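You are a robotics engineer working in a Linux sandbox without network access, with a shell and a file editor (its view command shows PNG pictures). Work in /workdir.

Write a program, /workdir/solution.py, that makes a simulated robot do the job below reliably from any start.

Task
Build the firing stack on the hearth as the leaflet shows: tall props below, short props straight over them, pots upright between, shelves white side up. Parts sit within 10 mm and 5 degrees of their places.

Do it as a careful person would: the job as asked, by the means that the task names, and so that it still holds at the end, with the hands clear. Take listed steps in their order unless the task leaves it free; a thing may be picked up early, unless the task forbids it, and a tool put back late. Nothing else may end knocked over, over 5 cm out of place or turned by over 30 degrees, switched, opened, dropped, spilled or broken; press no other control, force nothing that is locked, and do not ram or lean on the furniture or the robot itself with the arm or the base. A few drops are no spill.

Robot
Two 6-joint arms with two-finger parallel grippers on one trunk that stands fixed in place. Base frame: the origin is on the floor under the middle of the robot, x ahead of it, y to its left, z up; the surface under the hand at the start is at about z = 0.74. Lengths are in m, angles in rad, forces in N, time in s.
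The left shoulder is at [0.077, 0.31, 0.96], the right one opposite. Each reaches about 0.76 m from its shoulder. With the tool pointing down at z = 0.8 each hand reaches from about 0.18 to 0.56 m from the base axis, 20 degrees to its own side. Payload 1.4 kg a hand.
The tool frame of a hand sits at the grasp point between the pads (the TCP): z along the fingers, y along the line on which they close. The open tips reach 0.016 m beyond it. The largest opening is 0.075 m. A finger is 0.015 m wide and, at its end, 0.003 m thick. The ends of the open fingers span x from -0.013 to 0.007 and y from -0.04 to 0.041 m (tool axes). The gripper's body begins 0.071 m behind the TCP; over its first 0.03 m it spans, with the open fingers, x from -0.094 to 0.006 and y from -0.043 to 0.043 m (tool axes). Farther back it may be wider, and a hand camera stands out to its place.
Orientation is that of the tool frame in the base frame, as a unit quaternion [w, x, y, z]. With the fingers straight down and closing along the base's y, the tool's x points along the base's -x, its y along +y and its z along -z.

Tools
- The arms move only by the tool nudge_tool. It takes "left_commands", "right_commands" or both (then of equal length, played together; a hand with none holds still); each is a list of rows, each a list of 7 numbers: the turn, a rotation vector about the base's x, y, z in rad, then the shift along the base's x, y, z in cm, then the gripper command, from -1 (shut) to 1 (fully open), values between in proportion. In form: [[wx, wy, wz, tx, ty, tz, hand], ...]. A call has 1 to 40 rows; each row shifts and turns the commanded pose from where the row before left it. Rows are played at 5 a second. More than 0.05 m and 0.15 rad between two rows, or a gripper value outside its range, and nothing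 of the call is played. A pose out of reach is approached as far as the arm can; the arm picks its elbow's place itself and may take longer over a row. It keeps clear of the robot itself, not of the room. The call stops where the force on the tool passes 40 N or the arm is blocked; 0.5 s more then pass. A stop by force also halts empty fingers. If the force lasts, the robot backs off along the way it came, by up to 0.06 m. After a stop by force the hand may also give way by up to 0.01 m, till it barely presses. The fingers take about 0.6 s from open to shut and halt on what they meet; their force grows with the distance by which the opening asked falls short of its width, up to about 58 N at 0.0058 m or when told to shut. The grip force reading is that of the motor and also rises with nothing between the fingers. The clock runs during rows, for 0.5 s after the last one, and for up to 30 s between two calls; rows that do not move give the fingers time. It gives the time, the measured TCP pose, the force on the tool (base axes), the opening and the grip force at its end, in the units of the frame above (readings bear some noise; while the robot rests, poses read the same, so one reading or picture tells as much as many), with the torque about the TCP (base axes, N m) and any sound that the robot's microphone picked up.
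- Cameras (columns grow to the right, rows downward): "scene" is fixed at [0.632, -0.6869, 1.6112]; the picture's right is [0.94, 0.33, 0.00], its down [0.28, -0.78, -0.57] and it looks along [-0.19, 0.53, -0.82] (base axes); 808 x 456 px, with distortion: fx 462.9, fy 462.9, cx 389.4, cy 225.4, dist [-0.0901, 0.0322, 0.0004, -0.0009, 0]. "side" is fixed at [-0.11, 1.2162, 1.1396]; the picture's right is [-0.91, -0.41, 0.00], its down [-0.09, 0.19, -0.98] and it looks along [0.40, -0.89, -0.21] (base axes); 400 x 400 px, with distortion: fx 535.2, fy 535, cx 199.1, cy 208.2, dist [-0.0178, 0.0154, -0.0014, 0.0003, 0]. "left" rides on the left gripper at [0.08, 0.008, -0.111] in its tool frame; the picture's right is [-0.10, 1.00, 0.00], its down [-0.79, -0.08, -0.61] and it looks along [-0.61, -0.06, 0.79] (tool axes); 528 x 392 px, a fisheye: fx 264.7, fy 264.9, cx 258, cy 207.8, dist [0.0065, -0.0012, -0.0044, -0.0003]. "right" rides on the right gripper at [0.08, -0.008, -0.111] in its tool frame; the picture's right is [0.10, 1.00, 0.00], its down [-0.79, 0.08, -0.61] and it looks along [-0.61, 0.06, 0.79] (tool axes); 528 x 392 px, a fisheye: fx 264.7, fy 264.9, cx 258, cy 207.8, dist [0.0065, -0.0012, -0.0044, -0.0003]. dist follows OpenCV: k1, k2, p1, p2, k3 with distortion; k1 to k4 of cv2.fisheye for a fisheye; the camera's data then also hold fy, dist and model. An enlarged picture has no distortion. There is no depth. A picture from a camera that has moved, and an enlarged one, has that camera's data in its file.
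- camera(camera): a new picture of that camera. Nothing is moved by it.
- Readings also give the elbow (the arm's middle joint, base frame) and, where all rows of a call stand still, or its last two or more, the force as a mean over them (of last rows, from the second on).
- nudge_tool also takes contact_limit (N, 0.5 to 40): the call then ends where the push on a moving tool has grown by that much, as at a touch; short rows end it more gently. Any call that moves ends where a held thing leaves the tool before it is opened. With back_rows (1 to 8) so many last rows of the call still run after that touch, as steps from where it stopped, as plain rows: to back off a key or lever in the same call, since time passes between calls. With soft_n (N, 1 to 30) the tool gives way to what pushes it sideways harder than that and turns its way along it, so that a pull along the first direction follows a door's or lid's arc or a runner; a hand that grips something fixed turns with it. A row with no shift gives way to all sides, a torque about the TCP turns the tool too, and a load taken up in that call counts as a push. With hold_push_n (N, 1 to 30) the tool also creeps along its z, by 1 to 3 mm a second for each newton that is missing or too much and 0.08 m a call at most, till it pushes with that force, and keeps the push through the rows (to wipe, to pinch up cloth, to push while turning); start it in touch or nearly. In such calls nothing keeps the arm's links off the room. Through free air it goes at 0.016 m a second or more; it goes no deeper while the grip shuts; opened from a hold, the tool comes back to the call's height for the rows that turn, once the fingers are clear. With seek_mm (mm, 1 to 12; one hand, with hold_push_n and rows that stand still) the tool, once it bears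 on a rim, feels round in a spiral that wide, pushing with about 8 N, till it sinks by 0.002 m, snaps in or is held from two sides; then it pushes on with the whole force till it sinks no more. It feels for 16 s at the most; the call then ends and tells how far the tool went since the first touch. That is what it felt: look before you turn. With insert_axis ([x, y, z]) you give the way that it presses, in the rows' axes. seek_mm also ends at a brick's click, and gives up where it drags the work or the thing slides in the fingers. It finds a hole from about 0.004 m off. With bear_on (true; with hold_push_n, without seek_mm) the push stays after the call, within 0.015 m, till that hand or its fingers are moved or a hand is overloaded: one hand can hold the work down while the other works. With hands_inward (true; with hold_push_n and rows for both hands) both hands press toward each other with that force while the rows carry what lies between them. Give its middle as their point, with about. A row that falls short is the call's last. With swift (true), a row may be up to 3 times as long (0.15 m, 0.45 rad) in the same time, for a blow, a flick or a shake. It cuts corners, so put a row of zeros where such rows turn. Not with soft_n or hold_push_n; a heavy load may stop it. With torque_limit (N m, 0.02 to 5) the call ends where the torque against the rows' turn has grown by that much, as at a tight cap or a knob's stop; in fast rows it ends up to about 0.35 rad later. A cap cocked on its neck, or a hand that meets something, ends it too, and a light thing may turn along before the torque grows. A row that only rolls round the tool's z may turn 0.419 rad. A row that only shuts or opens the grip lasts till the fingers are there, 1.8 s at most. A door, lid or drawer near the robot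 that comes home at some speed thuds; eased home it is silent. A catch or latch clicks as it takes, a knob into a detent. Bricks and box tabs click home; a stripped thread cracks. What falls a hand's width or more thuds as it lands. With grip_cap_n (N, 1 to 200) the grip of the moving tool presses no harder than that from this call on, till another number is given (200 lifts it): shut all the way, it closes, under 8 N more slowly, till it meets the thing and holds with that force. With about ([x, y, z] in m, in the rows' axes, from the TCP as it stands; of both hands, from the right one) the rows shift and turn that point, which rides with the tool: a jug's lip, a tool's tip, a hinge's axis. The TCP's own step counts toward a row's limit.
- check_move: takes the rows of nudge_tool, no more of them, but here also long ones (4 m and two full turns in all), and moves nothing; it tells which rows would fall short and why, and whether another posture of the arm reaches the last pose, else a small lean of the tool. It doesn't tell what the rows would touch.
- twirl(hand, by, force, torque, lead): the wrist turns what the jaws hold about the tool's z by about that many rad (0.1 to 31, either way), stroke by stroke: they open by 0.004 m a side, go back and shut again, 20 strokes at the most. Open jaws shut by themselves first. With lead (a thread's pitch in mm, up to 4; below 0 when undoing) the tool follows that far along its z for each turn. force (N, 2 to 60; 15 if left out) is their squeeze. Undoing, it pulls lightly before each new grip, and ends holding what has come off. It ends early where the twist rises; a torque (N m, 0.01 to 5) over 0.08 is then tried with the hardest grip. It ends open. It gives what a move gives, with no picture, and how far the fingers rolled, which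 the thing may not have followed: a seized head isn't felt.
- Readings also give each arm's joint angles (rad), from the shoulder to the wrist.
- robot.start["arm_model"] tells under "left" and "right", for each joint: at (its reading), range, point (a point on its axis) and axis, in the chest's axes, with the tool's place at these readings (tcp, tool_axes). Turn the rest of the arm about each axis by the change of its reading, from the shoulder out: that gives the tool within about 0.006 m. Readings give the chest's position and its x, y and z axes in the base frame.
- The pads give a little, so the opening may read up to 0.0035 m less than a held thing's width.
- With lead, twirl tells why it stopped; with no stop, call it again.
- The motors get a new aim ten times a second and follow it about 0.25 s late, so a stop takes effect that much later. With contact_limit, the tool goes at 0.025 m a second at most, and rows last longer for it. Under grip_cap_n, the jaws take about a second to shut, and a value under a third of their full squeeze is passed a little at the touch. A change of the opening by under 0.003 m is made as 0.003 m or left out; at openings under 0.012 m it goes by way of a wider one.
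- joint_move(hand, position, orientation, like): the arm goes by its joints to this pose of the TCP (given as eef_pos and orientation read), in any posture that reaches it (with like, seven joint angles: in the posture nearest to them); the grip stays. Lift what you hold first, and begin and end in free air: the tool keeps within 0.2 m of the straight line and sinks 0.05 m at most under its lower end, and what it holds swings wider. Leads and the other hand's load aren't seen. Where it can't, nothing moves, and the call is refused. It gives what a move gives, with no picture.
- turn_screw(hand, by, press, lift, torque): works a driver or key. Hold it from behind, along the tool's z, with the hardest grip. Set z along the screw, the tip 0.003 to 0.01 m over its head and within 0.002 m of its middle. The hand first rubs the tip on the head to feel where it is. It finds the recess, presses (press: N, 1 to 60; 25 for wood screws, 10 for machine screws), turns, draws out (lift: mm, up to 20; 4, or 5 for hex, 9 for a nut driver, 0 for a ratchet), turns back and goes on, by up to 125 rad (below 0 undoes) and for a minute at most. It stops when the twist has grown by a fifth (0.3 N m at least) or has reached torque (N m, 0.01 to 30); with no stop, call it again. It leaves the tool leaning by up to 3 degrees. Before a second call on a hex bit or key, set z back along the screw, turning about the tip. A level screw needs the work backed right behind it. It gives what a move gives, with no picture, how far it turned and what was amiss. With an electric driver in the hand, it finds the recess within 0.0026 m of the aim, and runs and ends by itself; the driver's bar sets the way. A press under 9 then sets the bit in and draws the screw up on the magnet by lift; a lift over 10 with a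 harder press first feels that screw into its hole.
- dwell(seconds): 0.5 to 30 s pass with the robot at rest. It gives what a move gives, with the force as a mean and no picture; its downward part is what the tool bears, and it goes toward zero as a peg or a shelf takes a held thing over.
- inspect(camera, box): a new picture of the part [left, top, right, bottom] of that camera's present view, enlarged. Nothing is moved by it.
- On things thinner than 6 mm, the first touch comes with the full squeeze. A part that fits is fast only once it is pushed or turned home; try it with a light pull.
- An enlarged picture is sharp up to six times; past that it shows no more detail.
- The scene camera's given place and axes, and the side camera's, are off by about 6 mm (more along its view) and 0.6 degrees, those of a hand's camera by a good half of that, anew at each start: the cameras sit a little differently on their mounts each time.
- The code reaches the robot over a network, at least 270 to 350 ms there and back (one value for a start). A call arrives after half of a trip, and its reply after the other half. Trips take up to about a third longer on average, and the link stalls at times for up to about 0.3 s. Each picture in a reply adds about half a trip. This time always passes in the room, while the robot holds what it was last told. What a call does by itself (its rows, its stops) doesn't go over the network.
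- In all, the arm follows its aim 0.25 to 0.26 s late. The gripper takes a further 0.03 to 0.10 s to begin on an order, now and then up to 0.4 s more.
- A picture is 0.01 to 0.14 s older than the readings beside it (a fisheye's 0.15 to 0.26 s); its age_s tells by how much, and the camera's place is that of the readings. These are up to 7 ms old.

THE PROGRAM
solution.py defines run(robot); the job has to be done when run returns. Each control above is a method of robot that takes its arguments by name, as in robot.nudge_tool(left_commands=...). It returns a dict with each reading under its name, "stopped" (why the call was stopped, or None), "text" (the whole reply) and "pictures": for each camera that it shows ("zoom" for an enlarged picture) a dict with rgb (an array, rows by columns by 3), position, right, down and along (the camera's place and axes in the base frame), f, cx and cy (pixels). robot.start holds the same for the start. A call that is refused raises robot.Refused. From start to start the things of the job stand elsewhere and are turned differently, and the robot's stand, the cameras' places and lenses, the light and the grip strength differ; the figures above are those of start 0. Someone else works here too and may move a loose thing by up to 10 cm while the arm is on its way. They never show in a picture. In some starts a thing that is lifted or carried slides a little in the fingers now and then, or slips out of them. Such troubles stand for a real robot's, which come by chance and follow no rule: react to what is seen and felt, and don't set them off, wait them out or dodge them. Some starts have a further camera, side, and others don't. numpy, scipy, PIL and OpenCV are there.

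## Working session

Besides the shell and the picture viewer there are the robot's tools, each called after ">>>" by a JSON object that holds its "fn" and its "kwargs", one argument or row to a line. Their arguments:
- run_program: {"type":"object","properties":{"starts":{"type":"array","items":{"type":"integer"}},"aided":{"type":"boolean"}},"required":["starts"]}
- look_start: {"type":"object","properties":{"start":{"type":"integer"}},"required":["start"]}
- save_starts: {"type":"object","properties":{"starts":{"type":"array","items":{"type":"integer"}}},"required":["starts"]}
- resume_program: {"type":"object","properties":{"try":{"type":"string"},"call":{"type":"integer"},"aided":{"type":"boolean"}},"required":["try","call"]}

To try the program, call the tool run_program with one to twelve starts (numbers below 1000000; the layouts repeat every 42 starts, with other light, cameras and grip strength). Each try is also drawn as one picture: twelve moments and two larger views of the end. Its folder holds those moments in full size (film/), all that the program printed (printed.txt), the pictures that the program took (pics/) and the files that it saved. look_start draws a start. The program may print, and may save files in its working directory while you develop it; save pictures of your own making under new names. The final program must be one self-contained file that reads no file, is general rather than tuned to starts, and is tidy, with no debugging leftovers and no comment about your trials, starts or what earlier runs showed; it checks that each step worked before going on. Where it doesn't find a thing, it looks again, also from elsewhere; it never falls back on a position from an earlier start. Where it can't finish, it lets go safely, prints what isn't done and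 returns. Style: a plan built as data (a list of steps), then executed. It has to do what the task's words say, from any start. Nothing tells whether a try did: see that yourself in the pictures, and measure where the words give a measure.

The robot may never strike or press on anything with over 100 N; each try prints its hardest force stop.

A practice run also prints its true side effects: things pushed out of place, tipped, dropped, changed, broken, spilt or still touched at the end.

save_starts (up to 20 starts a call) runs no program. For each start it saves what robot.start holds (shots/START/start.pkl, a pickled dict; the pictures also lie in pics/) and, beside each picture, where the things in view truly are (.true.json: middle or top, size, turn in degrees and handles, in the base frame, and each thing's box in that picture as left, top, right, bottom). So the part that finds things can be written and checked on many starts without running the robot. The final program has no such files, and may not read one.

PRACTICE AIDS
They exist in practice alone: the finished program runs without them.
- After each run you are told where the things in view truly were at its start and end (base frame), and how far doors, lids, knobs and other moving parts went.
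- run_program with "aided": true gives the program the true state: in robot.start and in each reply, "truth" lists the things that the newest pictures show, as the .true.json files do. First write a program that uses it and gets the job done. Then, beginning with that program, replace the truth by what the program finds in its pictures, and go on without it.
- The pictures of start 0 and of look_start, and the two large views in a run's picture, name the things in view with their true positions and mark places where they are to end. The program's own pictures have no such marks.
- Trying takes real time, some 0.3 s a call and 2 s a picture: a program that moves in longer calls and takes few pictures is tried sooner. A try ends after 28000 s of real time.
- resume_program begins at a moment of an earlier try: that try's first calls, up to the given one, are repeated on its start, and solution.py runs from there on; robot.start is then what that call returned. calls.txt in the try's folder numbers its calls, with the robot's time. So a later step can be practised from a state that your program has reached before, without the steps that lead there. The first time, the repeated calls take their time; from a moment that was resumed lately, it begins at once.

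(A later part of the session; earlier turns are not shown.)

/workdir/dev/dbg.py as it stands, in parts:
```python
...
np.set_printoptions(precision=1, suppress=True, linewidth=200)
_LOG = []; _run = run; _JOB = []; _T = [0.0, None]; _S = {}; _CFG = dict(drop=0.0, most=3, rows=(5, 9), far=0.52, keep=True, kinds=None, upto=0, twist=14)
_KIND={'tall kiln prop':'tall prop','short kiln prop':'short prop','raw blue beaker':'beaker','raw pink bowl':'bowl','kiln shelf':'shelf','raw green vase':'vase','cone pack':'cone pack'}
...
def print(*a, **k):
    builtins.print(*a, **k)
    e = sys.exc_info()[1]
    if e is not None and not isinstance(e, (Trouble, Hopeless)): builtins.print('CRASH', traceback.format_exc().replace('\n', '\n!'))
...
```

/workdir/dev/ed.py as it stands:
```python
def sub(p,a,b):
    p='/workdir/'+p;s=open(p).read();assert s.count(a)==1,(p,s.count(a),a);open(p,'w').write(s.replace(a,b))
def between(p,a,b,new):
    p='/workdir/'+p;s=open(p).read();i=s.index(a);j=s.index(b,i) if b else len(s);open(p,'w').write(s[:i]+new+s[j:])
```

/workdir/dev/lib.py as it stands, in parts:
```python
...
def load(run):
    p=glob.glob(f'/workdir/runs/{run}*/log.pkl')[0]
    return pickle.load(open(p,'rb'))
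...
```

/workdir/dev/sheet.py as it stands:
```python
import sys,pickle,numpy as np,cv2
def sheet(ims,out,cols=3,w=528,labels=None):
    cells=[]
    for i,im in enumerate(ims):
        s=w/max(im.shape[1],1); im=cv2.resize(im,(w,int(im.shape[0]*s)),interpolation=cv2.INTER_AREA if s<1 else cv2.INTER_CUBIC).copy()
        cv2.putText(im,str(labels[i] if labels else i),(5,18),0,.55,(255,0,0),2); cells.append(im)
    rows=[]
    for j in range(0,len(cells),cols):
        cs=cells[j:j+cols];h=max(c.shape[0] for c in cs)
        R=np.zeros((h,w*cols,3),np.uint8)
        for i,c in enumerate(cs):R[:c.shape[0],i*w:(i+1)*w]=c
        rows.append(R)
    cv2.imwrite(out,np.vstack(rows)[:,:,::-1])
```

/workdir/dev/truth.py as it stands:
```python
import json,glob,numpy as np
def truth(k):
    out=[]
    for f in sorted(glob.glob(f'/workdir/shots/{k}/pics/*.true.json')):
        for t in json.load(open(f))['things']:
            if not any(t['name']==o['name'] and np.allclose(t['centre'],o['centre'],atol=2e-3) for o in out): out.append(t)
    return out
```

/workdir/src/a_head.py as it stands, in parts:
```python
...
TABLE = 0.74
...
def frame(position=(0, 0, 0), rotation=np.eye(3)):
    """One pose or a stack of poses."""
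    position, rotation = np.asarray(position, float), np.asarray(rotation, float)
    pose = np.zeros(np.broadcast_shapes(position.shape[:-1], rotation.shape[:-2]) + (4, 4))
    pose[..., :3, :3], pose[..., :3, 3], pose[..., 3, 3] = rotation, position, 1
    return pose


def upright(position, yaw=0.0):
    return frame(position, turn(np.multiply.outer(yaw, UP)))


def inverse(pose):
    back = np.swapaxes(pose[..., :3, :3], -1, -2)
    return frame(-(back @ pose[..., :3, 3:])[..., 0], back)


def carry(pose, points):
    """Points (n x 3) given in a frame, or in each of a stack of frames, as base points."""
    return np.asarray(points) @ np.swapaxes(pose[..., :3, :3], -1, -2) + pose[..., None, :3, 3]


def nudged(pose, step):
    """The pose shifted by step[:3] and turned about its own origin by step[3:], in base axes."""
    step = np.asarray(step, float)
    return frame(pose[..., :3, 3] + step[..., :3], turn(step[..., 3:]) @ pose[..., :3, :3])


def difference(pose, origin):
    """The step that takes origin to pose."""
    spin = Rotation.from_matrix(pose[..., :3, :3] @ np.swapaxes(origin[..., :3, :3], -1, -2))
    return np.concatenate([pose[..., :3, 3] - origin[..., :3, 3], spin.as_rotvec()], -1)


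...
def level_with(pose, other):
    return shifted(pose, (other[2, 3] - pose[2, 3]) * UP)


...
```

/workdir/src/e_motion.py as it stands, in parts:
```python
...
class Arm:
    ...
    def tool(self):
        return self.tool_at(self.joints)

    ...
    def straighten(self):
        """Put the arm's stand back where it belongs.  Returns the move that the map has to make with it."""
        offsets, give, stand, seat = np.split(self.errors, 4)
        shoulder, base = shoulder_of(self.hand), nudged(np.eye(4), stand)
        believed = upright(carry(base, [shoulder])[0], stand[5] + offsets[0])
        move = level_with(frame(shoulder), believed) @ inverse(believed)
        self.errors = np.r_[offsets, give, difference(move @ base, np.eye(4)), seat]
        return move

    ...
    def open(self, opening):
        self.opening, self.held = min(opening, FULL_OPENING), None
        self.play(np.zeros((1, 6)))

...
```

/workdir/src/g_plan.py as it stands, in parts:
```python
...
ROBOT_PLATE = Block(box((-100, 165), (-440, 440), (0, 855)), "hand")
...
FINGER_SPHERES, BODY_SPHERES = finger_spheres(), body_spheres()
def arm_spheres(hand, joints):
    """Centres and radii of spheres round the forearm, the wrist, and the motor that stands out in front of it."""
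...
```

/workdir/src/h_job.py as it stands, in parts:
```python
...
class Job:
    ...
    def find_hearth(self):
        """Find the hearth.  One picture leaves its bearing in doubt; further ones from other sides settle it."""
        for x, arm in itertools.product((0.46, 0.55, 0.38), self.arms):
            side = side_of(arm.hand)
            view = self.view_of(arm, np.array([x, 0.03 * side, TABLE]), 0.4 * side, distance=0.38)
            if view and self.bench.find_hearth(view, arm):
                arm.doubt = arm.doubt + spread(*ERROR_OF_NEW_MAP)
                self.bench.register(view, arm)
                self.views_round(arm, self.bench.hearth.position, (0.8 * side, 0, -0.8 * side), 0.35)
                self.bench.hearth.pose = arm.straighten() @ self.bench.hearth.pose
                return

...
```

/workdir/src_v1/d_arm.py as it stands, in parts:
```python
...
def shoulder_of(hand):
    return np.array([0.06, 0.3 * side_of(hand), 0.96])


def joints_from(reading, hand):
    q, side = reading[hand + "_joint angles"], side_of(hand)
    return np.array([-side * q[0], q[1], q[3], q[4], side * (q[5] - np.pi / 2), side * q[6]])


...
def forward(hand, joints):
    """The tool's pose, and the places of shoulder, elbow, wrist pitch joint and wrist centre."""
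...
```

```bash
cd /workdir; cat > dev/keys.py <<'EOF'
import pickle,glob,sys
from collections import Counter
base=None
for f in sorted(glob.glob(f'runs/{sys.argv[1]}*/**/log.pkl',recursive=True)):
    st,log=pickle.load(open(f,'rb')); n=0
    for name,k,r in log:
        if r is None: continue
        n+=1
        for key in r:
            if 'reach' in key or 'lean' in key or 'short' in key:
                h='left' if 'left_commands' in k else 'right'
                print(f.split('/')[1],n,key[:25],'|',r[key],r[h+'_eef_pos'],r[h+'_joint angles'])
    del log
EOF
python3 dev/keys.py 023 | cut -c1-300
```

```text
023_start30 222 right hand out of reach,  | row 6 (row 6: the arm would meet the robot's body; short by 0.004 m and 0.0 rad) [0.2394, -0.2864, 0.8838] [0.03, -0.262, 0.0, 2.426, 0.831, 1.527, 0.017]
023_start30 224 right hand out of reach,  | row 2 (row 2: the arm would meet the robot's body; short by 0.003 m and 0.0 rad) [0.2397, -0.287, 0.8812] [0.028, -0.257, 0.0, 2.433, 0.819, 1.527, 0.017]
```

```bash
cd /workdir; cat dev/lib.py | head -60; cat > dev/t50.py <<'EOF'
from lib import *
import pickle,glob
for q in ([0.03, -0.262, 0.0, 2.426, 0.831, 1.527, 0.017],[0.028, -0.257, 0.0, 2.433, 0.819, 1.527, 0.017],[0.675, -0.106, 0.0, 2.618, 0.278, 2.213, 0.675]):
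    j=joints_from({'right_joint angles':q},'right')[None]
    T=forward('right',j)[0]
    P=carry(T,BODY_SPHERES[:,:3]); c,r=arm_spheres('right',j)
    P=np.hstack([P,c]); R=np.r_[BODY_SPHERES[:,3],r]
    g=(P@ROBOT_PLATE.normals.T+ROBOT_PLATE.offsets).max(-1)-R
    print(T[0,:3,3], g.min(), P[0,g.argmin()], R[g.argmin()], [ (np.hypot(*(P[0,:,:2]-shoulder_of('right')[:2]).T)-R-0.055).min()])
for f in sorted(glob.glob('/workdir/runs/023*/**/log.pkl',recursive=True)):
    st,log=pickle.load(open(f,'rb')); last=st; D=[]; n=0
    for name,k,r in log:
        if name=='nudge_tool': last=r
        if name=='view':
            n+=1
            if n<5: continue
            H=[p for kk,p in k['things'] if kk=='hearth'][0]; G=np.array([round(H[0,3]/.05-.8+.0)*.05+.04, round(H[1,3]/.05)*.05,TABLE])
            T=frame(G)@inverse(H)@k['pose']@inverse(k['mount'])
            D.append([k['hand']=='left',*(T[:3,3]-last[k['hand']+'_eef_pos'])*1e3])
    D=np.array(D)
    for h in (1,0):
        d=D[D[:,0]==h,1:]
        print(f.split('/')[3],G,h,'mean',d.mean(0).round(1),'sd',d.std(0).round(1),'first',d[0].round(1))
    del log
EOF
cd dev; python3 t50.py
```

```text
import sys,os,glob,pickle,json,time
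sys.path.insert(0,'/workdir/dev')
from truth import truth
from sheet import sheet
for _f in sorted(glob.glob('/workdir/src/*.py'),key=lambda f:os.path.basename(f).replace('_',' ')):
    exec(compile(open(_f).read(),_f,'exec'),globals())
np.set_printoptions(precision=4,suppress=True,linewidth=170)
KIND={'tall kiln prop':'tall prop','short kiln prop':'short prop','raw blue beaker':'beaker','raw pink bowl':'bowl','kiln shelf':'shelf','raw green vase':'vase','cone pack':'cone pack'}
def true_things(T,s=0.0004):
    return [Thing(KIND[t['name']],upright([*t['centre'][:2],t['foot_top_z'][0]],t['yaw']*DEG),spread(s,s,1e-5,1e-5,1e-5,0.01)) for t in T]
def add_hand(view,hand,opening=0.075):
    sgn=1 if hand=='left' else -1
    R=np.array([[-0.0975*sgn,0.9952,0],[0,0,0],[-0.609,-0.06*sgn,0.7908]]);R[1]=np.cross(R[2],R[0])
    M=frame([0.08,0.008*sgn,-0.111],Rotation.from_matrix(R.T).as_matrix())
    t=Thing('hand',view.pose@inverse(M),shape=hand_shape(opening));view.riders.append(t);return t
def overlay(view,things,wanted=None,scale=2,reach=2):
    im=cv2.resize(np.clip(view.image,0,255).astype(np.uint8),None,fx=scale,fy=scale,interpolation=cv2.INTER_CUBIC)
    o=Outline(view,things,wanted if wanted is not None else things)
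    if len(o.points):
        m=o.search(view,reach)
        for p,e in zip(o.pixels,m):
            cv2.circle(im,tuple(np.round(((p+.5)*scale-.5)*16).astype(int)),14,(0,255,0) if abs(e)<1.3 else (255,0,0),-1,cv2.LINE_AA,4)
    return im
def start(k): return pickle.load(open(f'/workdir/shots/{k}/start.pkl','rb'))

class Replay:
    def __init__(s,k): s.start=start(k);s.next=None
    def camera(s,camera): return s.next

def load(run):
    p=glob.glob(f'/workdir/runs/{run}*/log.pkl')[0]
    return pickle.load(open(p,'rb'))
def looks(L):
    out=[];last=None
    for n,k,r in L:
        if n in('camera','inspect'): last=r
        if n=='view': out.append((last,k))
    return out
def rebuild(last,k):
    v=View(list(last['pictures'].values())[0]);v.pose=k['pose']
    things=[Thing(a,b) for a,b in k['things']]
    v.riders=[Thing('hand',v.pose@inverse(k['mount']),shape=hand_shape(k['width']))]
    if k['held']: v.riders.append(Thing(*k['held']))
    return v,things
def save(name,im): cv2.imwrite('/workdir/pics/'+name,im[...,::-1])
def zooms(L):
    """(plain picture, view record, zoom picture, in_hand prior, truth)"""
    out=[];cam=None
    for n,k,r in L:
        if n=='camera': cam=r
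        if n=='view': rec=k
        if n=='inspect': z=r
        if n=='zoom': out.append((cam,rec,z,k['in_hand']))
    return out
def zoom_view(cam,rec,z):
    v,things=rebuild(cam,rec);w=View(z['pictures']['zoom']);w.pose=v.pose@inverse(v.given)@w.given;w.riders=v.riders
    return v,w,things
[ 0.2396 -0.2866  0.8838] 0.07998099210000244 [ 0.2385 -0.3179  0.956 ] 0.021 [np.float64(-0.030007978738351378)]
[ 0.2398 -0.2869  0.8813] 0.07748513477871723 [ 0.2387 -0.3183  0.9535] 0.021 [np.float64(-0.029264033504638486)]
[ 0.2878 -0.2171  0.838 ] -0.004405742082289922 [ 0.149  -0.1725  0.8726] 0.022 [np.float64(-0.011528397962433802)]
023_start25 [0.49 0.1  0.74] 1 mean [-0.6 -0.1  2.5] sd [1.  1.2 1.7] first [-1.1 -0.   1.9]
023_start25 [0.49 0.1  0.74] 0 mean [-3.7  5.1  7.2] sd [2.2 2.8 2.2] first [-3.2  7.7  5.4]
023_start29 [ 0.49 -0.05  0.74] 1 mean [-0.7 -1.2  4. ] sd [2.1 1.2 1. ] first [ 0.9 -2.2  1.1]
023_start29 [ 0.49 -0.05  0.74] 0 mean [-0.5 -2.  -0.8] sd [1.6 4.3 1.4] first [ 1.  -3.5 -0.2]
023_start30 [ 0.39 -0.05  0.74] 1 mean [-2.6 -7.1  5.8] sd [4.4 6.4 2. ] first [ -6.7 -13.7   4. ]
023_start30 [ 0.39 -0.05  0.74] 0 mean [0.2 1.8 2.5] sd [1.5 1.7 1.1] first [1.1 1.8 2.8]
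023_start31 [0.49 0.1  0.74] 1 mean [-1.7  0.9  3.1] sd [2.3 1.7 1.5] first [-3.  -0.4  2.4]
023_start31 [0.49 0.1  0.74] 0 mean [-4.1  3.6  6.1] sd [2.3 2.1 2. ] first [-3.9  5.9  5.1]
023_start32 [0.49 0.05 0.74] 1 mean [ 0.6 -0.4 -2.4] sd [2.1 4.4 1.8] first [ 2.   5.2 -1.4]
023_start32 [0.49 0.05 0.74] 0 mean [ 0.5 -0.1 -7.2] sd [3.8 9.7 3.3] first [  8.2 -15.6  -4. ]
```

```bash
cd /workdir; cat > /tmp/e1.py <<'EOF'
import sys; sys.path.insert(0,'dev')
from ed import *
sub('src/e_motion.py','''        """Put the arm's stand back where it belongs.  Returns the move that the map has to make with it."""
        offsets, give, stand, seat = np.split(self.errors, 4)
        shoulder, base = shoulder_of(self.hand), nudged(np.eye(4), stand)
        believed = upright(carry(base, [shoulder])[0], stand[5] + offsets[0])
        move = level_with(frame(shoulder), believed) @ inverse(believed)
        self.errors = np.r_[offsets, give, difference(move @ base, np.eye(4)), seat]
''','''        """Bring the tool's place and the arm's heading back to their readings.  Returns the move for the map."""
        offsets, give, stand, seat = np.split(self.errors, 4)
        believed = upright(self.tool[:3, 3], stand[5] + offsets[0])
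        move = level_with(frame(forward(self.hand, self.joints)[0][:3, 3]), believed) @ inverse(believed)
        self.errors = np.r_[offsets, give, difference(move @ nudged(np.eye(4), stand), np.eye(4)), seat]
''')
sub('src/h_job.py','''(0.8 * side, 0, -0.8 * side), 0.35)''','''(0.8, -0.8, 0), 0.35)''')
sub('dev/dbg.py',"twist=14","twist=0")
EOF
python3 /tmp/e1.py; dev/build.sh dev/dbg.py; cat src/c_see.py
```

```text
2037 solution.py


# ------------------------------------------------------------------------------------------ seeing

FIXED = np.zeros((6, 6))
LENS_FIELD = 1.03
SHADE_BLIND = np.eye(3) - 0.7 / 3       # counts a change of hue for more than a change of brightness


def hues(colours):
    logs = np.log(np.asarray(colours, float) + 4)
    return logs - logs.mean(-1, keepdims=True)


class Thing:
    """Something on the map: its kind, the pose of the middle of its foot, and that pose's covariance."""

    def __init__(self, kind, pose, cov=FIXED, shape=None):
        self.kind, self.pose, self.cov = kind, pose, cov
        self.shape = shape or SHAPES[kind]

    @property
    def position(self):
        return self.pose[:3, 3]

    @property
    def middle(self):
        return carry(self.pose, [[0, 0, self.shape.height / 2]])[0]

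    @property
    def corners(self):
        return carry(self.pose, self.shape.corners)

    @property
    def stands(self):
        return tilt_of(self.pose) < 1e-4

    def pierces(self, other):
        """Whether its axis runs into the other thing, so that both cannot be there."""
        axis = carry(inverse(other.pose) @ self.pose, np.outer(np.linspace(0.15, 0.85, 8), UP) * self.shape.height)
        reach = other.shape.radius + min(self.shape.radius, other.shape.radius) / 2
        return np.any((norm(axis[:, :2]) < reach) & (axis[:, 2] > 0) & (axis[:, 2] < other.shape.height))

    def leeway(self, shift, spin):
        """The covariance of its being off by that much; a thing that stands keeps its height and stays upright."""
        if self.stands:
            return spread(shift, shift, 0, 0, 0, 0 if is_round(self.kind) else spin)
        return pivoted(spread(shift, shift, shift / 2, spin, spin, spin), frame(self.middle), self.position)


class View:
    """A picture with its lens, the believed pose of its camera, and what rides along with that camera."""

    def __init__(self, picture):
        self.image = cv2.GaussianBlur(np.asarray(picture["rgb"], np.float32), (0, 0), 0.6)
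        self.size = np.array(self.image.shape[1::-1])
        axes = np.column_stack([picture[key] for key in ("right", "down", "along")])
        self.given = frame(picture["position"], Rotation.from_matrix(axes).as_matrix())
        self.pose, self.cov, self.riders, self.blurs = self.given, FIXED, [], {}
        self.focal = np.array([picture["f"], picture.get("fy", picture["f"])], float)
        self.centre = np.array([picture["cx"], picture["cy"]], float)
        self.model, self.dist = picture.get("model"), picture.get("dist")
        self.enlarged = self.dist is None
        self.murk = 25 if self.enlarged else 8      # brightness below which changes count for less

    def project(self, points, pose=None):
        """Pixels of base points; far outside the picture for points behind the camera."""
        x, y, z = np.moveaxis(carry(inverse(self.pose if pose is None else pose), points), -1, 0)
        r, k = np.hypot(x, y) + 1e-12, self.dist
        angle = np.arctan2(r, z)
        if self.model == "fisheye":
            a2 = angle * angle
            scale = angle * (1 + a2 * (k[0] + a2 * (k[1] + a2 * (k[2] + a2 * k[3])))) / r
            u, v = x * scale, y * scale
        else:
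            u, v = x / np.maximum(z, 1e-6), y / np.maximum(z, 1e-6)
            if k is not None:
                r2 = u * u + v * v
                scale = 1 + r2 * (k[0] + r2 * (k[1] + r2 * k[4]))
                u, v = (u * scale + 2 * k[2] * u * v + k[3] * (r2 + 2 * u * u),
                        v * scale + 2 * k[3] * u * v + k[2] * (r2 + 2 * v * v))
        return np.where((angle < LENS_FIELD)[..., None], np.stack([u, v], -1) * self.focal + self.centre, -1e3)

    def shows(self, pixels, margin=3):
        return np.all((pixels > margin) & (pixels < self.size - 1 - margin), -1)

    @cached_property
    def grey(self):
        """The picture's colour cast, taken from the greyer half of its well lit pixels."""
        pixels = self.image[::6, ::6].reshape(-1, 3)
        tints = hues(pixels[pixels.mean(1) > 0.8 * np.median(pixels)])
        return np.median(tints[norm(tints) <= np.median(norm(tints))], 0)

    def softened(self, width):
        """The logarithm of the picture, blurred for comparing colours that many pixels to each side of an edge."""
        if width not in self.blurs:
            logs = np.log(cv2.GaussianBlur(self.image, (0, 0), 0.5 * width) + self.murk)
            self.blurs[width] = logs @ SHADE_BLIND.astype(np.float32)
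        return self.blurs[width]


def sample(image, pixels):
    """Bilinear values of an image at an array (n x m x 2) of pixels."""
    pixels = np.asarray(pixels, np.float32)
    return np.concatenate([cv2.remap(image, pixels[i:i + 30000], None, cv2.INTER_LINEAR,
                                     borderMode=cv2.BORDER_REPLICATE) for i in range(0, len(pixels), 30000)])


def cast(things, eye, rays):
    """Distance, colour and owner (index into things, or -1) of what each ray meets first."""
    depth = np.full(len(rays), np.inf)
    colour, owner = np.zeros(len(rays), int), np.full(len(rays), -1)
    for index, thing in enumerate(things):
        to = thing.middle - eye
        near = np.flatnonzero(to @ to - np.maximum(rays @ to, 0) ** 2 < thing.shape.bound ** 2)
        if len(near):
            origin, local = carry(inverse(thing.pose), [eye])[0], rays[near] @ thing.pose[:3, :3]
            for part in thing.shape.parts:
                t, c = part.hit(origin, local)
                first = t < depth[near]
                depth[near[first]], colour[near[first]], owner[near[first]] = t[first], c[first], index
    return depth, colour, owner


class Outline:
    """The edges that the wanted things should show in a view, with the change of colour across each."""

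    def __init__(self, view, things, wanted, spacing=4.0):
        scene = list(things) + [rider for rider in view.riders if rider not in things]
        eye = view.pose[:3, 3]
        points, tangents, owners = [np.zeros((0, 3))], [np.zeros((0, 3))], [np.zeros(0, int)]
        for thing in wanted:
            step = spacing * norm(thing.middle - eye) / view.focal[0]
            for part in thing.shape.parts:
                p, t = part.edges(carry(inverse(thing.pose), [eye])[0], step)
                points.append(carry(thing.pose, p))
                tangents.append(t @ thing.pose[:3, :3].T)
                owners.append(np.full(len(p), scene.index(thing)))
        points, tangents, owners = (np.concatenate(a) for a in (points, tangents, owners))
        keep = view.shows(view.project(points))
        points, tangents, owners = points[keep], tangents[keep], owners[keep]

        rays, distance = unit(points - eye), norm(points - eye)
        across = unit(np.cross(rays, tangents)) / view.focal[0]
        (d0, c0, o0), (d1, c1, o1) = (cast(scene, eye, unit(rays + s * across)) for s in (-0.03, 0.03))
        keep = ((c0 != c1) | (o0 != o1)) & ((o0 == owners) | (o1 == owners))
        keep &= np.abs(np.minimum(d0, d1) - distance) < 4 * MM
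        shaded_anew = np.array([tilt_of(thing.pose) > 25 * DEG for thing in scene])[owners] & (o0 == o1)
        points, tangents, owners, rays, across, c0, c1, any_colour = (
            a[keep] for a in (points, tangents, owners, rays, across, c0, c1, shaded_anew | view.enlarged))
        wide0, wide1 = (cast(scene, eye, unit(rays + s * across))[1] for s in (-1.7, 1.7))
        contrast = (LOG_COLOURS[wide1] - LOG_COLOURS[wide0]) @ SHADE_BLIND

        pixels = view.project(points)
        along = unit(view.project(points + 1e-5 * tangents) - pixels)
        normals = np.c_[-along[:, 1], along[:, 0]]
        normals *= np.sign(np.sum(normals * (view.project(points + 0.1 * across) - pixels), 1))[:, None]
        keep = (norm(contrast) > 0.09) | any_colour & (wide0 != wide1)
        self.points, self.pixels, self.normals = points[keep], pixels[keep], normals[keep]
        self.contrast, self.any_colour = contrast[keep], any_colour[keep]
        self.clean = ((wide0 == c0) & (wide1 == c1))[keep]
        self.owners = np.array([wanted.index(thing) if thing in wanted else -1 for thing in scene])[owners[keep]]

    def likeness(self, change):
        """How well changes of colour (n x m x 3) agree with the expected ones; about 1 for a good match."""
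        size, way = np.maximum(norm(self.contrast), 0.01)[:, None], unit(self.contrast)[:, None]
        agreed = np.sum(change * way, -1)
        score = (agreed - 0.5 * norm((change - agreed[..., None] * way) @ SHADE_BLIND)) / size
        score[self.any_colour] = norm(change[self.any_colour]) / 0.16 - 0.15
        return score

    def search(self, view, reach):
        """Offset (pixels, along the normal) of the best edge within reach of each point; nan if none."""
        offsets = np.arange(-reach - 1.5, reach + 1.51, 0.5)
        strip = sample(view.image, self.pixels[:, None] + offsets[:, None] * self.normals[:, None])
        change = (strip[:, 4:] - strip[:, :-4]) / (strip.mean(1, keepdims=True) + view.murk) @ SHADE_BLIND
        score, offsets = self.likeness(change), offsets[2:-2]
        before, here, after = score[:, :-2], score[:, 1:-1], score[:, 2:]
        peaks = (here >= before) & (here > after) & (here > 0.15)
        merit = np.where(peaks, np.minimum(here, 0.7) * np.exp(-0.5 * (offsets[1:-1] / reach) ** 2), 0)
        rows, best = np.arange(len(score)), merit.argmax(1)
        a, b, c = before[rows, best], here[rows, best], after[rows, best]
        fine = 0.25 * (a - c) / np.minimum(a - 2 * b + c, -1e-9)
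        return np.where(merit[rows, best] > 0, offsets[1:-1][best] + fine, np.nan)

    def match(self, view, pixels, width):
        """Mean agreement of the picture with the outline laid at each of several sets (m x n x 2) of pixels."""
        width = max(1.5, round(2 * width) / 2)
        logs = view.softened(width)
        pixels, side = np.swapaxes(pixels, 0, 1), width * self.normals[:, None]
        score = np.clip(self.likeness(sample(logs, pixels + side) - sample(logs, pixels - side)), -0.3, 0.8)
        return np.mean(score * view.shows(pixels), 0)


def fit(views, things, wanted, reaches):
    """Move the cameras and the wanted things, within their covariances, till their edges lie on the pictures'.

    Returns for each view and thing the count of expected edge points and of those that were found, and
    the covariance of each camera and thing after the fit.
    """
    bodies = list(views) + list(wanted)
    priors = [body.pose for body in bodies]
    stiffness = [np.linalg.inv(body.cov + 1e-14 * np.eye(6)) for body in bodies]
    for reach in reaches:
        rows, misses, sigmas, tallies = [], [], [], []
        for v, view in enumerate(views):
            seen = [t for t in wanted if t in view.riders or not any(t in other.riders for other in views)]
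            outline = Outline(view, things, seen)
            if not len(outline.points):
                continue
            miss = outline.search(view, reach)
            slope = np.stack([np.sum((view.project(outline.points + 1e-5 * axis) - outline.pixels)
                                     * outline.normals, 1) / 1e-5 for axis in np.eye(3)], 1)
            row, sigma = np.zeros((len(miss), 6 * len(bodies))), np.where(outline.clean, 0.5, 1.2)
            for k, thing in enumerate(seen):
                own, at = outline.owners == k, 6 * bodies.index(thing)
                row[own, at:at + 6] = np.c_[slope[own], np.cross(outline.points[own] - thing.position, slope[own])]
                if thing not in view.riders:
                    lever = outline.points[own] - view.pose[:3, 3]
                    row[own, 6 * v:6 * v + 6] = -np.c_[slope[own], np.cross(lever, slope[own])]
                sigma[own] *= np.sqrt(1 + own.sum() / 40)
                tallies.append((view, thing, sum(map(len, misses)) + np.flatnonzero(own)))
            rows.append(row), misses.append(miss), sigmas.append(sigma)
        rows, misses = np.vstack(rows + [np.zeros((0, 6 * len(bodies)))]), np.concatenate(misses + [[]])
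        sigmas, found = np.concatenate(sigmas + [[]]), np.isfinite(misses)
        misses = np.where(found, misses, 0)
        normal, pull = np.zeros((6 * len(bodies),) * 2), np.zeros(6 * len(bodies))
        for i, body in enumerate(bodies):
            normal[6 * i:6 * i + 6, 6 * i:6 * i + 6] = stiffness[i]
            pull[6 * i:6 * i + 6] = stiffness[i] @ difference(priors[i], body.pose)
        step = np.zeros(len(pull))
        for scale in np.geomspace(reach, max(0.2 * reach, 0.6), 5):
            weight = found / (1 + ((misses - rows @ step) / scale) ** 2) ** 2 / sigmas ** 2
            information = normal + rows.T @ (weight[:, None] * rows)
            step = np.linalg.solve(information, pull + rows.T @ (weight * misses))
        for i, body in reversed(list(enumerate(bodies))):
            moved = nudged(body.pose, step[6 * i:6 * i + 6])
            if body in views:
                ride = moved @ inverse(body.pose)
                for rider in body.riders:
                    rider.pose = ride @ rider.pose
                    if rider in wanted:
                        priors[bodies.index(rider)] = ride @ priors[bodies.index(rider)]
            body.pose = moved
    good = found & (np.abs(misses - rows @ step) < 1.3)
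    support = {(view, thing): (len(own), int(good[own].sum())) for view, thing, own in tallies}
    cov = np.linalg.inv(information)
    return support, {body: cov[6 * i:6 * i + 6, 6 * i:6 * i + 6] for i, body in enumerate(bodies)}


def align(view, things, wanted, pivot, span, step):
    """Turn the camera about the pivot, by up to span about each axis, to where the outline matches best."""
    outline = Outline(view, things, wanted, spacing=7.0)
    if not len(outline.points):
        return
    ticks = np.arange(-round(span / step), round(span / step) + 1) * step
    spins = np.array([s for s in itertools.product(ticks, repeat=3) if norm(np.array(s)) < 1.15 * span])
    rides = frame(pivot, turn(spins)) @ frame(-pivot)
    score = outline.match(view, view.project(outline.points, rides @ view.pose), 0.55 * step * view.focal[0])
    ride = rides[score.argmax()]
    for body in [view] + view.riders:
        body.pose = ride @ body.pose


def tally(support, things):
    """Expected and found edge points of some things, over all the views of a fit."""
    return np.sum([(0, 0)] + [counts for (_, thing), counts in support.items() if thing in things], 0)


def borne_out(support, things, share=0.55, least=14):
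    expected, found = tally(support, things)
    return found >= max(least, share * expected)


def true_colour(view, things, part):
    """How many sample pixels should show a coloured face of the part, and how many of them do."""
    eye, distance = view.pose[:3, 3], norm(part.middle - view.pose[:3, 3])
    ticks = np.linspace(-1, 1, 30) * part.shape.bound
    across = unit(np.cross(part.middle - eye, view.pose[:3, 0]))
    along = unit(np.cross(part.middle - eye, across))
    points = part.middle + np.array(list(itertools.product(ticks, ticks))) @ np.array([across, along])
    scene = [part] + [thing for thing in things if thing is not part] + view.riders
    pixel = 1.5 * distance / view.focal[0]
    casts = [cast(scene, eye, unit(points + pixel * way - eye)) for way in (across, -across, along, -along)]
    pixels, expected = view.project(points), hues(np.exp(LOG_COLOURS))[casts[0][1]]
    keep = np.all([owner == 0 for _, _, owner in casts], 0) & view.shows(pixels) & (norm(expected) > 0.15)
    if not keep.any():
        return np.zeros(2)
    seen = hues(sample(view.image, pixels[keep][:, None])[:, 0]) - view.grey
    agreed = np.sum(seen * unit(expected[keep]), 1)
    astray = norm(seen - agreed[:, None] * unit(expected[keep]))
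    return np.array([keep.sum(), np.sum((agreed > 0.4 * norm(expected[keep])) & (astray < 0.07 + 0.3 * agreed))])


SLIDES = np.array([(x * MM, 0, z * MM, 0, swing * DEG, 0) for x in range(-20, 21, 2)
                   for z in range(-8, 33, 2) for swing in range(-28, 29, 4)])


def track_load(view, things, part, tool):
    """Fit the held part to an enlarged view, allowing for a slide or a swing between the pads."""
    def oddness(poses):
        step = difference(poses @ frame(part.shape.height / 2 * UP), believed @ frame(part.shape.height / 2 * UP))
        drop = np.maximum(-step[..., 2:3], 0)
        return 12 * norm(step[..., :3] + drop * UP) + 3 * drop[..., 0] + 0.7 * norm(step[..., 3:])

    believed, guesses = part.pose, [part.pose]
    outline = Outline(view, things, [part], spacing=9.0)
    if len(outline.points):
        moves = tool @ nudged(np.eye(4), SLIDES) @ inverse(tool)
        scores = outline.match(view, view.project(carry(moves, outline.points)), 3.5) - 0.4 * oddness(moves @ believed)
        for _ in range(5):
            guesses.append(moves[scores.argmax()] @ believed)
            scores[norm((SLIDES - SLIDES[scores.argmax()]) * (1, 1, 1, 0, 0.03, 0)) < 4 * MM] = -1
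    part.cov = pivoted(spread(0.7 * MM, 0.4 * MM, 0.7 * MM, 0.4 * DEG, 0.6 * DEG, 0.4 * DEG), tool, part.position)
    results = [(0.35, believed)]
    for part.pose in guesses:
        expected, found = tally(fit([view], things, [part], [6, 4, 3, 2])[0], [part])
        results.append((found / (expected + 10) - oddness(part.pose) + 0.07 * (len(results) == 1), part.pose))
    part.cov, part.pose = FIXED, max(results, key=lambda result: result[0])[1]
```

>>> {"fn": "run_program", "kwargs": {
  "starts": [33,34,35,37,38,39],
  "aided": true
}}

```text
start 33: the program ran to its end; ended at 954 s after 526 calls; force stops 0; side effects: none; picture: runs/024_start33/film.png
truly, at the start (base frame, m): tall kiln prop middle [0.313, 0.11, 0.777], turned -99.0 degrees; raw blue beaker middle [0.364, -0.317, 0.77], turned -107.0 degrees; tall kiln prop middle [0.309, 0.265, 0.777], turned -70.0 degrees; raw blue beaker middle [0.303, 0.044, 0.77], turned 50.0 degrees; tall kiln prop middle [0.31, 0.342, 0.777], turned -85.0 degrees; raw blue beaker middle [0.448, -0.401, 0.77], turned 97.0 degrees; kiln shelf middle [0.456, 0.247, 0.759], turned -93.0 degrees; short kiln prop middle [0.285, 0.156, 0.762], turned 18.0 degrees; raw pink bowl middle [0.469, 0.485, 0.756], turned -127.0 degrees; short kiln prop middle [0.275, -0.037, 0.762], turned 151.0 degrees; raw pink bowl middle [0.584, 0.22, 0.756], turned -90.0 degrees; short kiln prop middle [0.297, -0.102, 0.762], turned -87.0 degrees; raw pink bowl middle [0.707, -0.181, 0.756], turned -131.0 degrees; kiln shelf middle [0.45, -0.14, 0.759], turned -93.0 degrees; raw green vase middle [0.295, -0.197, 0.771], turned 150.0 degrees; cone pack middle [0.655, 0.351, 0.765], turned 22.0 degrees
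truly, at the end (base frame, m): tall kiln prop middle [0.494, 0.051, 0.817], turned -88.0 degrees; raw blue beaker middle [0.466, 0.003, 0.81], turned -69.0 degrees; tall kiln prop middle [0.412, 0.003, 0.817], turned -73.0 degrees; raw blue beaker middle [0.467, 0.096, 0.81], turned 9.0 degrees; tall kiln prop middle [0.412, 0.096, 0.817], turned -136.0 degrees; raw blue beaker middle [0.384, 0.051, 0.81], turned -154.0 degrees; kiln shelf middle [0.44, 0.048, 0.86], turned -114.0 degrees; short kiln prop middle [0.413, 0.098, 0.887], turned 47.0 degrees; raw pink bowl middle [0.384, 0.048, 0.881], turned 133.0 degrees; short kiln prop middle [0.495, 0.05, 0.887], turned -170.0 degrees; raw pink bowl middle [0.467, 0.095, 0.881], turned -110.0 degrees; short kiln prop middle [0.412, 0.003, 0.887], turned -100.0 degrees; raw pink bowl middle [0.47, 0.006, 0.881], turned -170.0 degrees; kiln shelf middle [0.439, 0.05, 0.915], turned -94.0 degrees; raw green vase middle [0.437, -0.006, 0.951], turned 140.0 degrees; cone pack middle [0.44, 0.104, 0.945], turned 0.0 degrees
END calls 526 pics 152 filled 16 cpu 79

start 34: the program ran to its end; ended at 1034 s after 546 calls; force stops 0; side effects: none; picture: runs/024_start34/film.png
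truly, at the start (base frame, m): tall kiln prop middle [0.306, -0.008, 0.777], turned 168.0 degrees; raw blue beaker middle [0.308, -0.298, 0.77], turned -150.0 degrees; tall kiln prop middle [0.328, 0.167, 0.777], turned 156.0 degrees; raw blue beaker middle [0.428, -0.539, 0.77], turned -94.0 degrees; tall kiln prop middle [0.292, 0.261, 0.777], turned -85.0 degrees; raw blue beaker middle [0.28, -0.537, 0.77], turned 36.0 degrees; kiln shelf middle [0.467, 0.17, 0.759], turned -79.0 degrees; short kiln prop middle [0.313, 0.084, 0.762], turned 109.0 degrees; raw pink bowl middle [0.396, 0.427, 0.756], turned 153.0 degrees; short kiln prop middle [0.355, -0.152, 0.762], turned 95.0 degrees; raw pink bowl middle [0.391, 0.348, 0.756], turned 163.0 degrees; short kiln prop middle [0.295, -0.137, 0.762], turned -113.0 degrees; raw pink bowl middle [0.348, -0.44, 0.756], turned -90.0 degrees; kiln shelf middle [0.491, -0.282, 0.759], turned -92.0 degrees; raw green vase middle [0.428, -0.429, 0.771], turned -117.0 degrees; cone pack middle [0.489, 0.301, 0.765], turned 169.0 degrees
truly, at the end (base frame, m): tall kiln prop middle [0.413, -0.098, 0.817], turned -163.0 degrees; raw blue beaker middle [0.386, -0.049, 0.81], turned -71.0 degrees; tall kiln prop middle [0.494, -0.051, 0.817], turned 125.0 degrees; raw blue beaker middle [0.467, -0.005, 0.81], turned -85.0 degrees; tall kiln prop middle [0.412, -0.003, 0.817], turned -77.0 degrees; raw blue beaker middle [0.467, -0.096, 0.81], turned 135.0 degrees; kiln shelf middle [0.439, -0.051, 0.915], turned -101.0 degrees; short kiln prop middle [0.414, -0.098, 0.887], turned 78.0 degrees; raw pink bowl middle [0.384, -0.051, 0.881], turned 42.0 degrees; short kiln prop middle [0.493, -0.05, 0.887], turned 74.0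 degrees; raw pink bowl middle [0.467, -0.004, 0.881], turned 142.0 degrees; short kiln prop middle [0.413, -0.003, 0.887], turned -95.0 degrees; raw pink bowl middle [0.468, -0.097, 0.881], turned 38.0 degrees; kiln shelf middle [0.439, -0.05, 0.86], turned -65.0 degrees; raw green vase middle [0.441, -0.103, 0.951], turned -72.0 degrees; cone pack middle [0.44, 0.004, 0.945], turned 0.0 degrees
END calls 546 pics 156 filled 16 cpu 95

start 35: the program ran to its end; ended at 1023 s after 536 calls; force stops 0; side effects: none; picture: runs/024_start35/film.png
truly, at the start (base frame, m): tall kiln prop middle [0.441, 0.225, 0.777], turned -80.0 degrees; raw blue beaker middle [0.358, 0.075, 0.77], turned -2.0 degrees; tall kiln prop middle [0.322, 0.251, 0.777], turned -82.0 degrees; raw blue beaker middle [0.424, -0.379, 0.77], turned 139.0 degrees; tall kiln prop middle [0.33, 0.294, 0.777], turned -92.0 degrees; raw blue beaker middle [0.404, -0.279, 0.77], turned 171.0 degrees; kiln shelf middle [0.573, 0.229, 0.759], turned -87.0 degrees; short kiln prop middle [0.4, 0.136, 0.762], turned -87.0 degrees; raw pink bowl middle [0.412, 0.4, 0.756], turned 116.0 degrees; short kiln prop middle [0.343, -0.045, 0.762], turned 21.0 degrees; raw pink bowl middle [0.672, 0.417, 0.756], turned -170.0 degrees; short kiln prop middle [0.327, -0.138, 0.762], turned -165.0 degrees; raw pink bowl middle [0.56, -0.333, 0.756], turned 136.0 degrees; kiln shelf middle [0.521, -0.142, 0.759], turned -87.0 degrees; raw green vase middle [0.336, -0.356, 0.771], turned -143.0 degrees; cone pack middle [0.414, 0.461, 0.765], turned 177.0 degrees
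truly, at the end (base frame, m): tall kiln prop middle [0.462, 0.003, 0.817], turned -111.0 degrees; raw blue beaker middle [0.517, 0.099, 0.81], turned -22.0 degrees; tall kiln prop middle [0.544, 0.05, 0.817], turned 178.0 degrees; raw blue beaker middle [0.517, 0.004, 0.81], turned 159.0 degrees; tall kiln prop middle [0.462, 0.096, 0.817], turned -113.0 degrees; raw blue beaker middle [0.435, 0.051, 0.81], turned -109.0 degrees; kiln shelf middle [0.488, 0.049, 0.86], turned -96.0 degrees; short kiln prop middle [0.542, 0.052, 0.887], turned -78.0 degrees; raw pink bowl middle [0.436, 0.048, 0.881], turned -54.0 degrees; short kiln prop middle [0.463, 0.097, 0.887], turned 41.0 degrees; raw pink bowl middle [0.518, 0.096, 0.881], turned 160.0 degrees; short kiln prop middle [0.462, 0.002, 0.887], turned -165.0 degrees; raw pink bowl middle [0.517, 0.004, 0.881], turned 157.0 degrees; kiln shelf middle [0.487, 0.049, 0.915], turned -77.0 degrees; raw green vase middle [0.492, -0.002, 0.951], turned -71.0 degrees; cone pack middle [0.489, 0.104, 0.945], turned 0.0 degrees
END calls 536 pics 152 filled 16 cpu 82

start 37: the program ran to its end; ended at 994 s after 546 calls; force stops 0; side effects: none; picture: runs/024_start37/film.png
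truly, at the start (base frame, m): tall kiln prop middle [0.354, 0.113, 0.777], turned -71.0 degrees; raw blue beaker middle [0.351, -0.183, 0.77], turned -96.0 degrees; tall kiln prop middle [0.382, 0.266, 0.777], turned -88.0 degrees; raw blue beaker middle [0.341, -0.29, 0.77], turned -93.0 degrees; tall kiln prop middle [0.399, 0.334, 0.777], turned -88.0 degrees; raw blue beaker middle [0.451, -0.38, 0.77], turned 50.0 degrees; kiln shelf middle [0.544, 0.273, 0.759], turned -119.0 degrees; short kiln prop middle [0.33, 0.226, 0.762], turned -117.0 degrees; raw pink bowl middle [0.467, 0.527, 0.756], turned -51.0 degrees; short kiln prop middle [0.353, 0.007, 0.762], turned -134.0 degrees; raw pink bowl middle [0.335, 0.453, 0.756], turned -9.0 degrees; short kiln prop middle [0.411, -0.063, 0.762], turned -89.0 degrees; raw pink bowl middle [0.625, -0.148, 0.756], turned 55.0 degrees; kiln shelf middle [0.485, -0.208, 0.759], turned -91.0 degrees; raw green vase middle [0.63, -0.045, 0.771], turned -151.0 degrees; cone pack middle [0.702, 0.428, 0.765], turned -43.0 degrees
truly, at the end (base frame, m): tall kiln prop middle [0.544, 0.05, 0.817], turned -70.0 degrees; raw blue beaker middle [0.519, 0.097, 0.81], turned -64.0 degrees; tall kiln prop middle [0.462, 0.003, 0.817], turned -128.0 degrees; raw blue beaker middle [0.517, 0.003, 0.81], turned -102.0 degrees; tall kiln prop middle [0.462, 0.096, 0.817], turned -108.0 degrees; raw blue beaker middle [0.438, 0.052, 0.81], turned 161.0 degrees; kiln shelf middle [0.49, 0.048, 0.86], turned -138.0 degrees; short kiln prop middle [0.462, 0.097, 0.887], turned -117.0 degrees; raw pink bowl middle [0.518, 0.095, 0.881], turned -100.0 degrees; short kiln prop middle [0.544, 0.05, 0.887], turned -174.0 degrees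; raw pink bowl middle [0.435, 0.048, 0.881], turned -128.0 degrees; short kiln prop middle [0.462, 0.003, 0.887], turned -99.0 degrees; raw pink bowl middle [0.517, 0.005, 0.881], turned 56.0 degrees; kiln shelf middle [0.49, 0.05, 0.915], turned -80.0 degrees; raw green vase middle [0.489, -0.003, 0.951], turned -160.0 degrees; cone pack middle [0.493, 0.102, 0.945], turned 0.0 degrees
END calls 546 pics 152 filled 16 cpu 75

start 38: the program ran to its end; ended at 1144 s after 609 calls; force stops 0; side effects: none; picture: runs/024_start38/film.png
truly, at the start (base frame, m): tall kiln prop middle [0.418, 0.098, 0.777], turned 38.0 degrees; raw blue beaker middle [0.517, -0.368, 0.77], turned 5.0 degrees; tall kiln prop middle [0.391, 0.222, 0.777], turned -96.0 degrees; raw blue beaker middle [0.417, -0.026, 0.77], turned 138.0 degrees; tall kiln prop middle [0.405, 0.29, 0.777], turned 123.0 degrees; raw blue beaker middle [0.663, -0.415, 0.77], turned 123.0 degrees; kiln shelf middle [0.546, 0.224, 0.759], turned -87.0 degrees; short kiln prop middle [0.387, 0.156, 0.762], turned 145.0 degrees; raw pink bowl middle [0.73, 0.265, 0.756], turned -63.0 degrees; short kiln prop middle [0.433, -0.087, 0.762], turned -99.0 degrees; raw pink bowl middle [0.457, 0.376, 0.756], turned -84.0 degrees; short kiln prop middle [0.375, -0.153, 0.762], turned -75.0 degrees; raw pink bowl middle [0.481, -0.244, 0.756], turned 170.0 degrees; kiln shelf middle [0.629, -0.233, 0.759], turned -100.0 degrees; raw green vase middle [0.555, -0.47, 0.771], turned 22.0 degrees; cone pack middle [0.651, 0.407, 0.765], turned -97.0 degrees
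truly, at the end (base frame, m): tall kiln prop middle [0.513, -0.048, 0.817], turned 18.0 degrees; raw blue beaker middle [0.485, 0.0, 0.81], turned 99.0 degrees; tall kiln prop middle [0.512, 0.047, 0.817], turned -116.0 degrees; raw blue beaker middle [0.567, 0.046, 0.81], turned 108.0 degrees; tall kiln prop middle [0.593, 0.0, 0.817], turned 103.0 degrees; raw blue beaker middle [0.565, -0.046, 0.81], turned 154.0 degrees; kiln shelf middle [0.538, 0.0, 0.86], turned -96.0 degrees; short kiln prop middle [0.512, 0.047, 0.887], turned 145.0 degrees; raw pink bowl middle [0.49, -0.003, 0.881], turned -64.0 degrees; short kiln prop middle [0.593, 0.0, 0.887], turned -109.0 degrees; raw pink bowl middle [0.568, 0.045, 0.881], turned -114.0 degrees; short kiln prop middle [0.513, -0.048, 0.887], turned -74.0 degrees; raw pink bowl middle [0.566, -0.046, 0.881], turned -180.0 degrees; kiln shelf middle [0.539, 0.0, 0.915], turned -90.0 degrees; raw green vase middle [0.542, -0.054, 0.951], turned 72.0 degrees; cone pack middle [0.539, 0.055, 0.945], turned 0.0 degrees
END calls 609 pics 164 filled 16 cpu 94

start 39: the program ran to its end; ended at 971 s after 540 calls; force stops 0; side effects: none; picture: runs/024_start39/film.png
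truly, at the start (base frame, m): tall kiln prop middle [0.231, -0.015, 0.777], turned -58.0 degrees; raw blue beaker middle [0.626, -0.326, 0.77], turned 179.0 degrees; tall kiln prop middle [0.299, 0.123, 0.777], turned -102.0 degrees; raw blue beaker middle [0.539, -0.203, 0.77], turned 9.0 degrees; tall kiln prop middle [0.348, 0.324, 0.777], turned -2.0 degrees; raw blue beaker middle [0.27, -0.501, 0.77], turned -147.0 degrees; kiln shelf middle [0.448, 0.206, 0.759], turned -89.0 degrees; short kiln prop middle [0.283, 0.177, 0.762], turned -5.0 degrees; raw pink bowl middle [0.296, 0.392, 0.756], turned -16.0 degrees; short kiln prop middle [0.267, -0.065, 0.762], turned 123.0 degrees; raw pink bowl middle [0.374, 0.42, 0.756], turned -31.0 degrees; short kiln prop middle [0.238, -0.201, 0.762], turned -84.0 degrees; raw pink bowl middle [0.272, -0.378, 0.756], turned -78.0 degrees; kiln shelf middle [0.402, -0.213, 0.759], turned -87.0 degrees; raw green vase middle [0.434, -0.371, 0.771], turned 45.0 degrees; cone pack middle [0.51, 0.375, 0.765], turned 3.0 degrees
truly, at the end (base frame, m): raw blue beaker middle [0.417, 0.047, 0.81], turned 149.0 degrees; tall kiln prop middle [0.362, 0.047, 0.817], turned -91.0 degrees; raw blue beaker middle [0.418, -0.046, 0.81], turned 29.0 degrees; tall kiln prop middle [0.443, 0.0, 0.817], turned -52.0 degrees; raw blue beaker middle [0.336, 0.001, 0.81], turned 14.0 degrees; kiln shelf middle [0.39, -0.001, 0.86], turned -118.0 degrees; short kiln prop middle [0.363, 0.047, 0.887], turned 15.0 degrees; raw pink bowl middle [0.334, 0.0, 0.881], turned -147.0 degrees; short kiln prop middle [0.445, -0.002, 0.887], turned 94.0 degrees; raw pink bowl middle [0.419, 0.046, 0.881], turned -91.0 degrees; raw pink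 bowl middle [0.417, -0.045, 0.881], turned 23.0 degrees; kiln shelf middle [0.389, 0.0, 0.915], turned -67.0 degrees; raw green vase middle [0.391, -0.053, 0.951], turned 96.0 degrees; cone pack middle [0.388, 0.056, 0.945], turned 0.0 degrees; shelf rest middle [0.402, -0.213, 0.747], turned -87.0 degrees
END calls 540 pics 152 filled 16 cpu 81
```

```bash
cd /workdir; python3 dev/sum.py 024 | grep -v "FOUND cpu [0-9]*$\|SEARCH" | uniq -c | cut -c6-200; python3 dev/keys.py 024 | cut -c1-300
```

```text
 1 == 024_start33
 1   > GAUGE left before [446.5  50.1 740. ] 0.0 after [443.1  46.8 740. ] -0.8 offsets [-0.2 -0.2  0.1 -1.1  0.5 -1.2]
 1      DONE bowl off [ 4.4  3.1  0.  -0.   0.  -0. ]
 1      DONE vase off [-3.2 -1.8  0.  -0.   0.   0. ]
 1    END calls 526 pics 152 filled 16 cpu 79 worst 5.4
 1 == 024_start34
 1   > GAUGE left before [444.4 -64.5 740. ] -0.1 after [439.4 -54.8 740. ] -1.1 offsets [ 0.  -0.1  0.2  0.1  0.5  1.6]
 1   > FORGET vase [ 419.8 -430.8  771. ] err[ 60.8 -49.3   0. ] tilt 0.0/0
 1   > set a beaker at 60 degrees, 0 mm over the hearth: a vase is not where it was
 1   > FOUND cpu 59 ('vase', [361.0, -379.0, 771.0], 'err[1.3 1.3 0. ] tilt 0.0/0', '')
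 1    END calls 546 pics 156 filled 16 cpu 95 worst 2.1
 1 == 024_start35
 1   > GAUGE left before [484.5  43.3 740. ] -0.0 after [488.7  48.8 740. ] -0.1 offsets [ 0.1 -0.  -0.   0.7 -2.   4.1]
 1    END calls 536 pics 152 filled 16 cpu 82 worst 3.0
 1 == 024_start37
 1   > GAUGE left before [479.3  53.4 740. ] 0.1 after [489.5  51.4 740. ] 0.5 offsets [ 0.  -0.3  0.  -2.3  1.1 -1.9]
 1      cone pack left load slid [ 7.   0.4 -2.  -0.   0.3  0.1] err[-1.4 -0.1  0.9] tilt 0.6/1 yaw -1/0.0
 1      DONE cone pack off [ 3.2 -2.1 -0.   0.   0.  -0.1]
 1    END calls 546 pics 152 filled 16 cpu 75 worst 3.8
 1 == 024_start38
 1   > GAUGE left before [532.4 -11.4 740. ] 0.1 after [541.6 -11.9 740. ] 0.2 offsets [-0.1  0.2  0.1  2.7  1.1 -3.7]
 1   > FORGET beaker [ 520.4 -379.   770. ] err[ 72.6 -38.1   0. ] tilt 0.0/0
 1   > set a beaker at 180 degrees, 0 mm over the hearth: a beaker is not where it was
 1   > FOUND cpu 62 ('beaker', [450.0, -340.0, 770.0], 'err[1.8 0.7 0. ] tilt 0.0/0', '')
 1      DONE bowl off [ 5.7 -2.9  0.  -0.   0.  -0. ]
 1    TAKE cone pack left pitch 28/28 tilt 0/0 cost 3.0 -> bench [391.6 138.1 740. ]
 1    END calls 609 pics 164 filled 16 cpu 94 worst 6.4
 1 == 024_start39
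 1   > GAUGE left before [390.6 -12.4 740. ] -0.0 after [391.   -6.9 740. ] 0.3 offsets [-0.  -0.2  0.2  1.8  3.2 -0.1]
 1    END calls 540 pics 152 filled 16 cpu 81 worst 2.9
```

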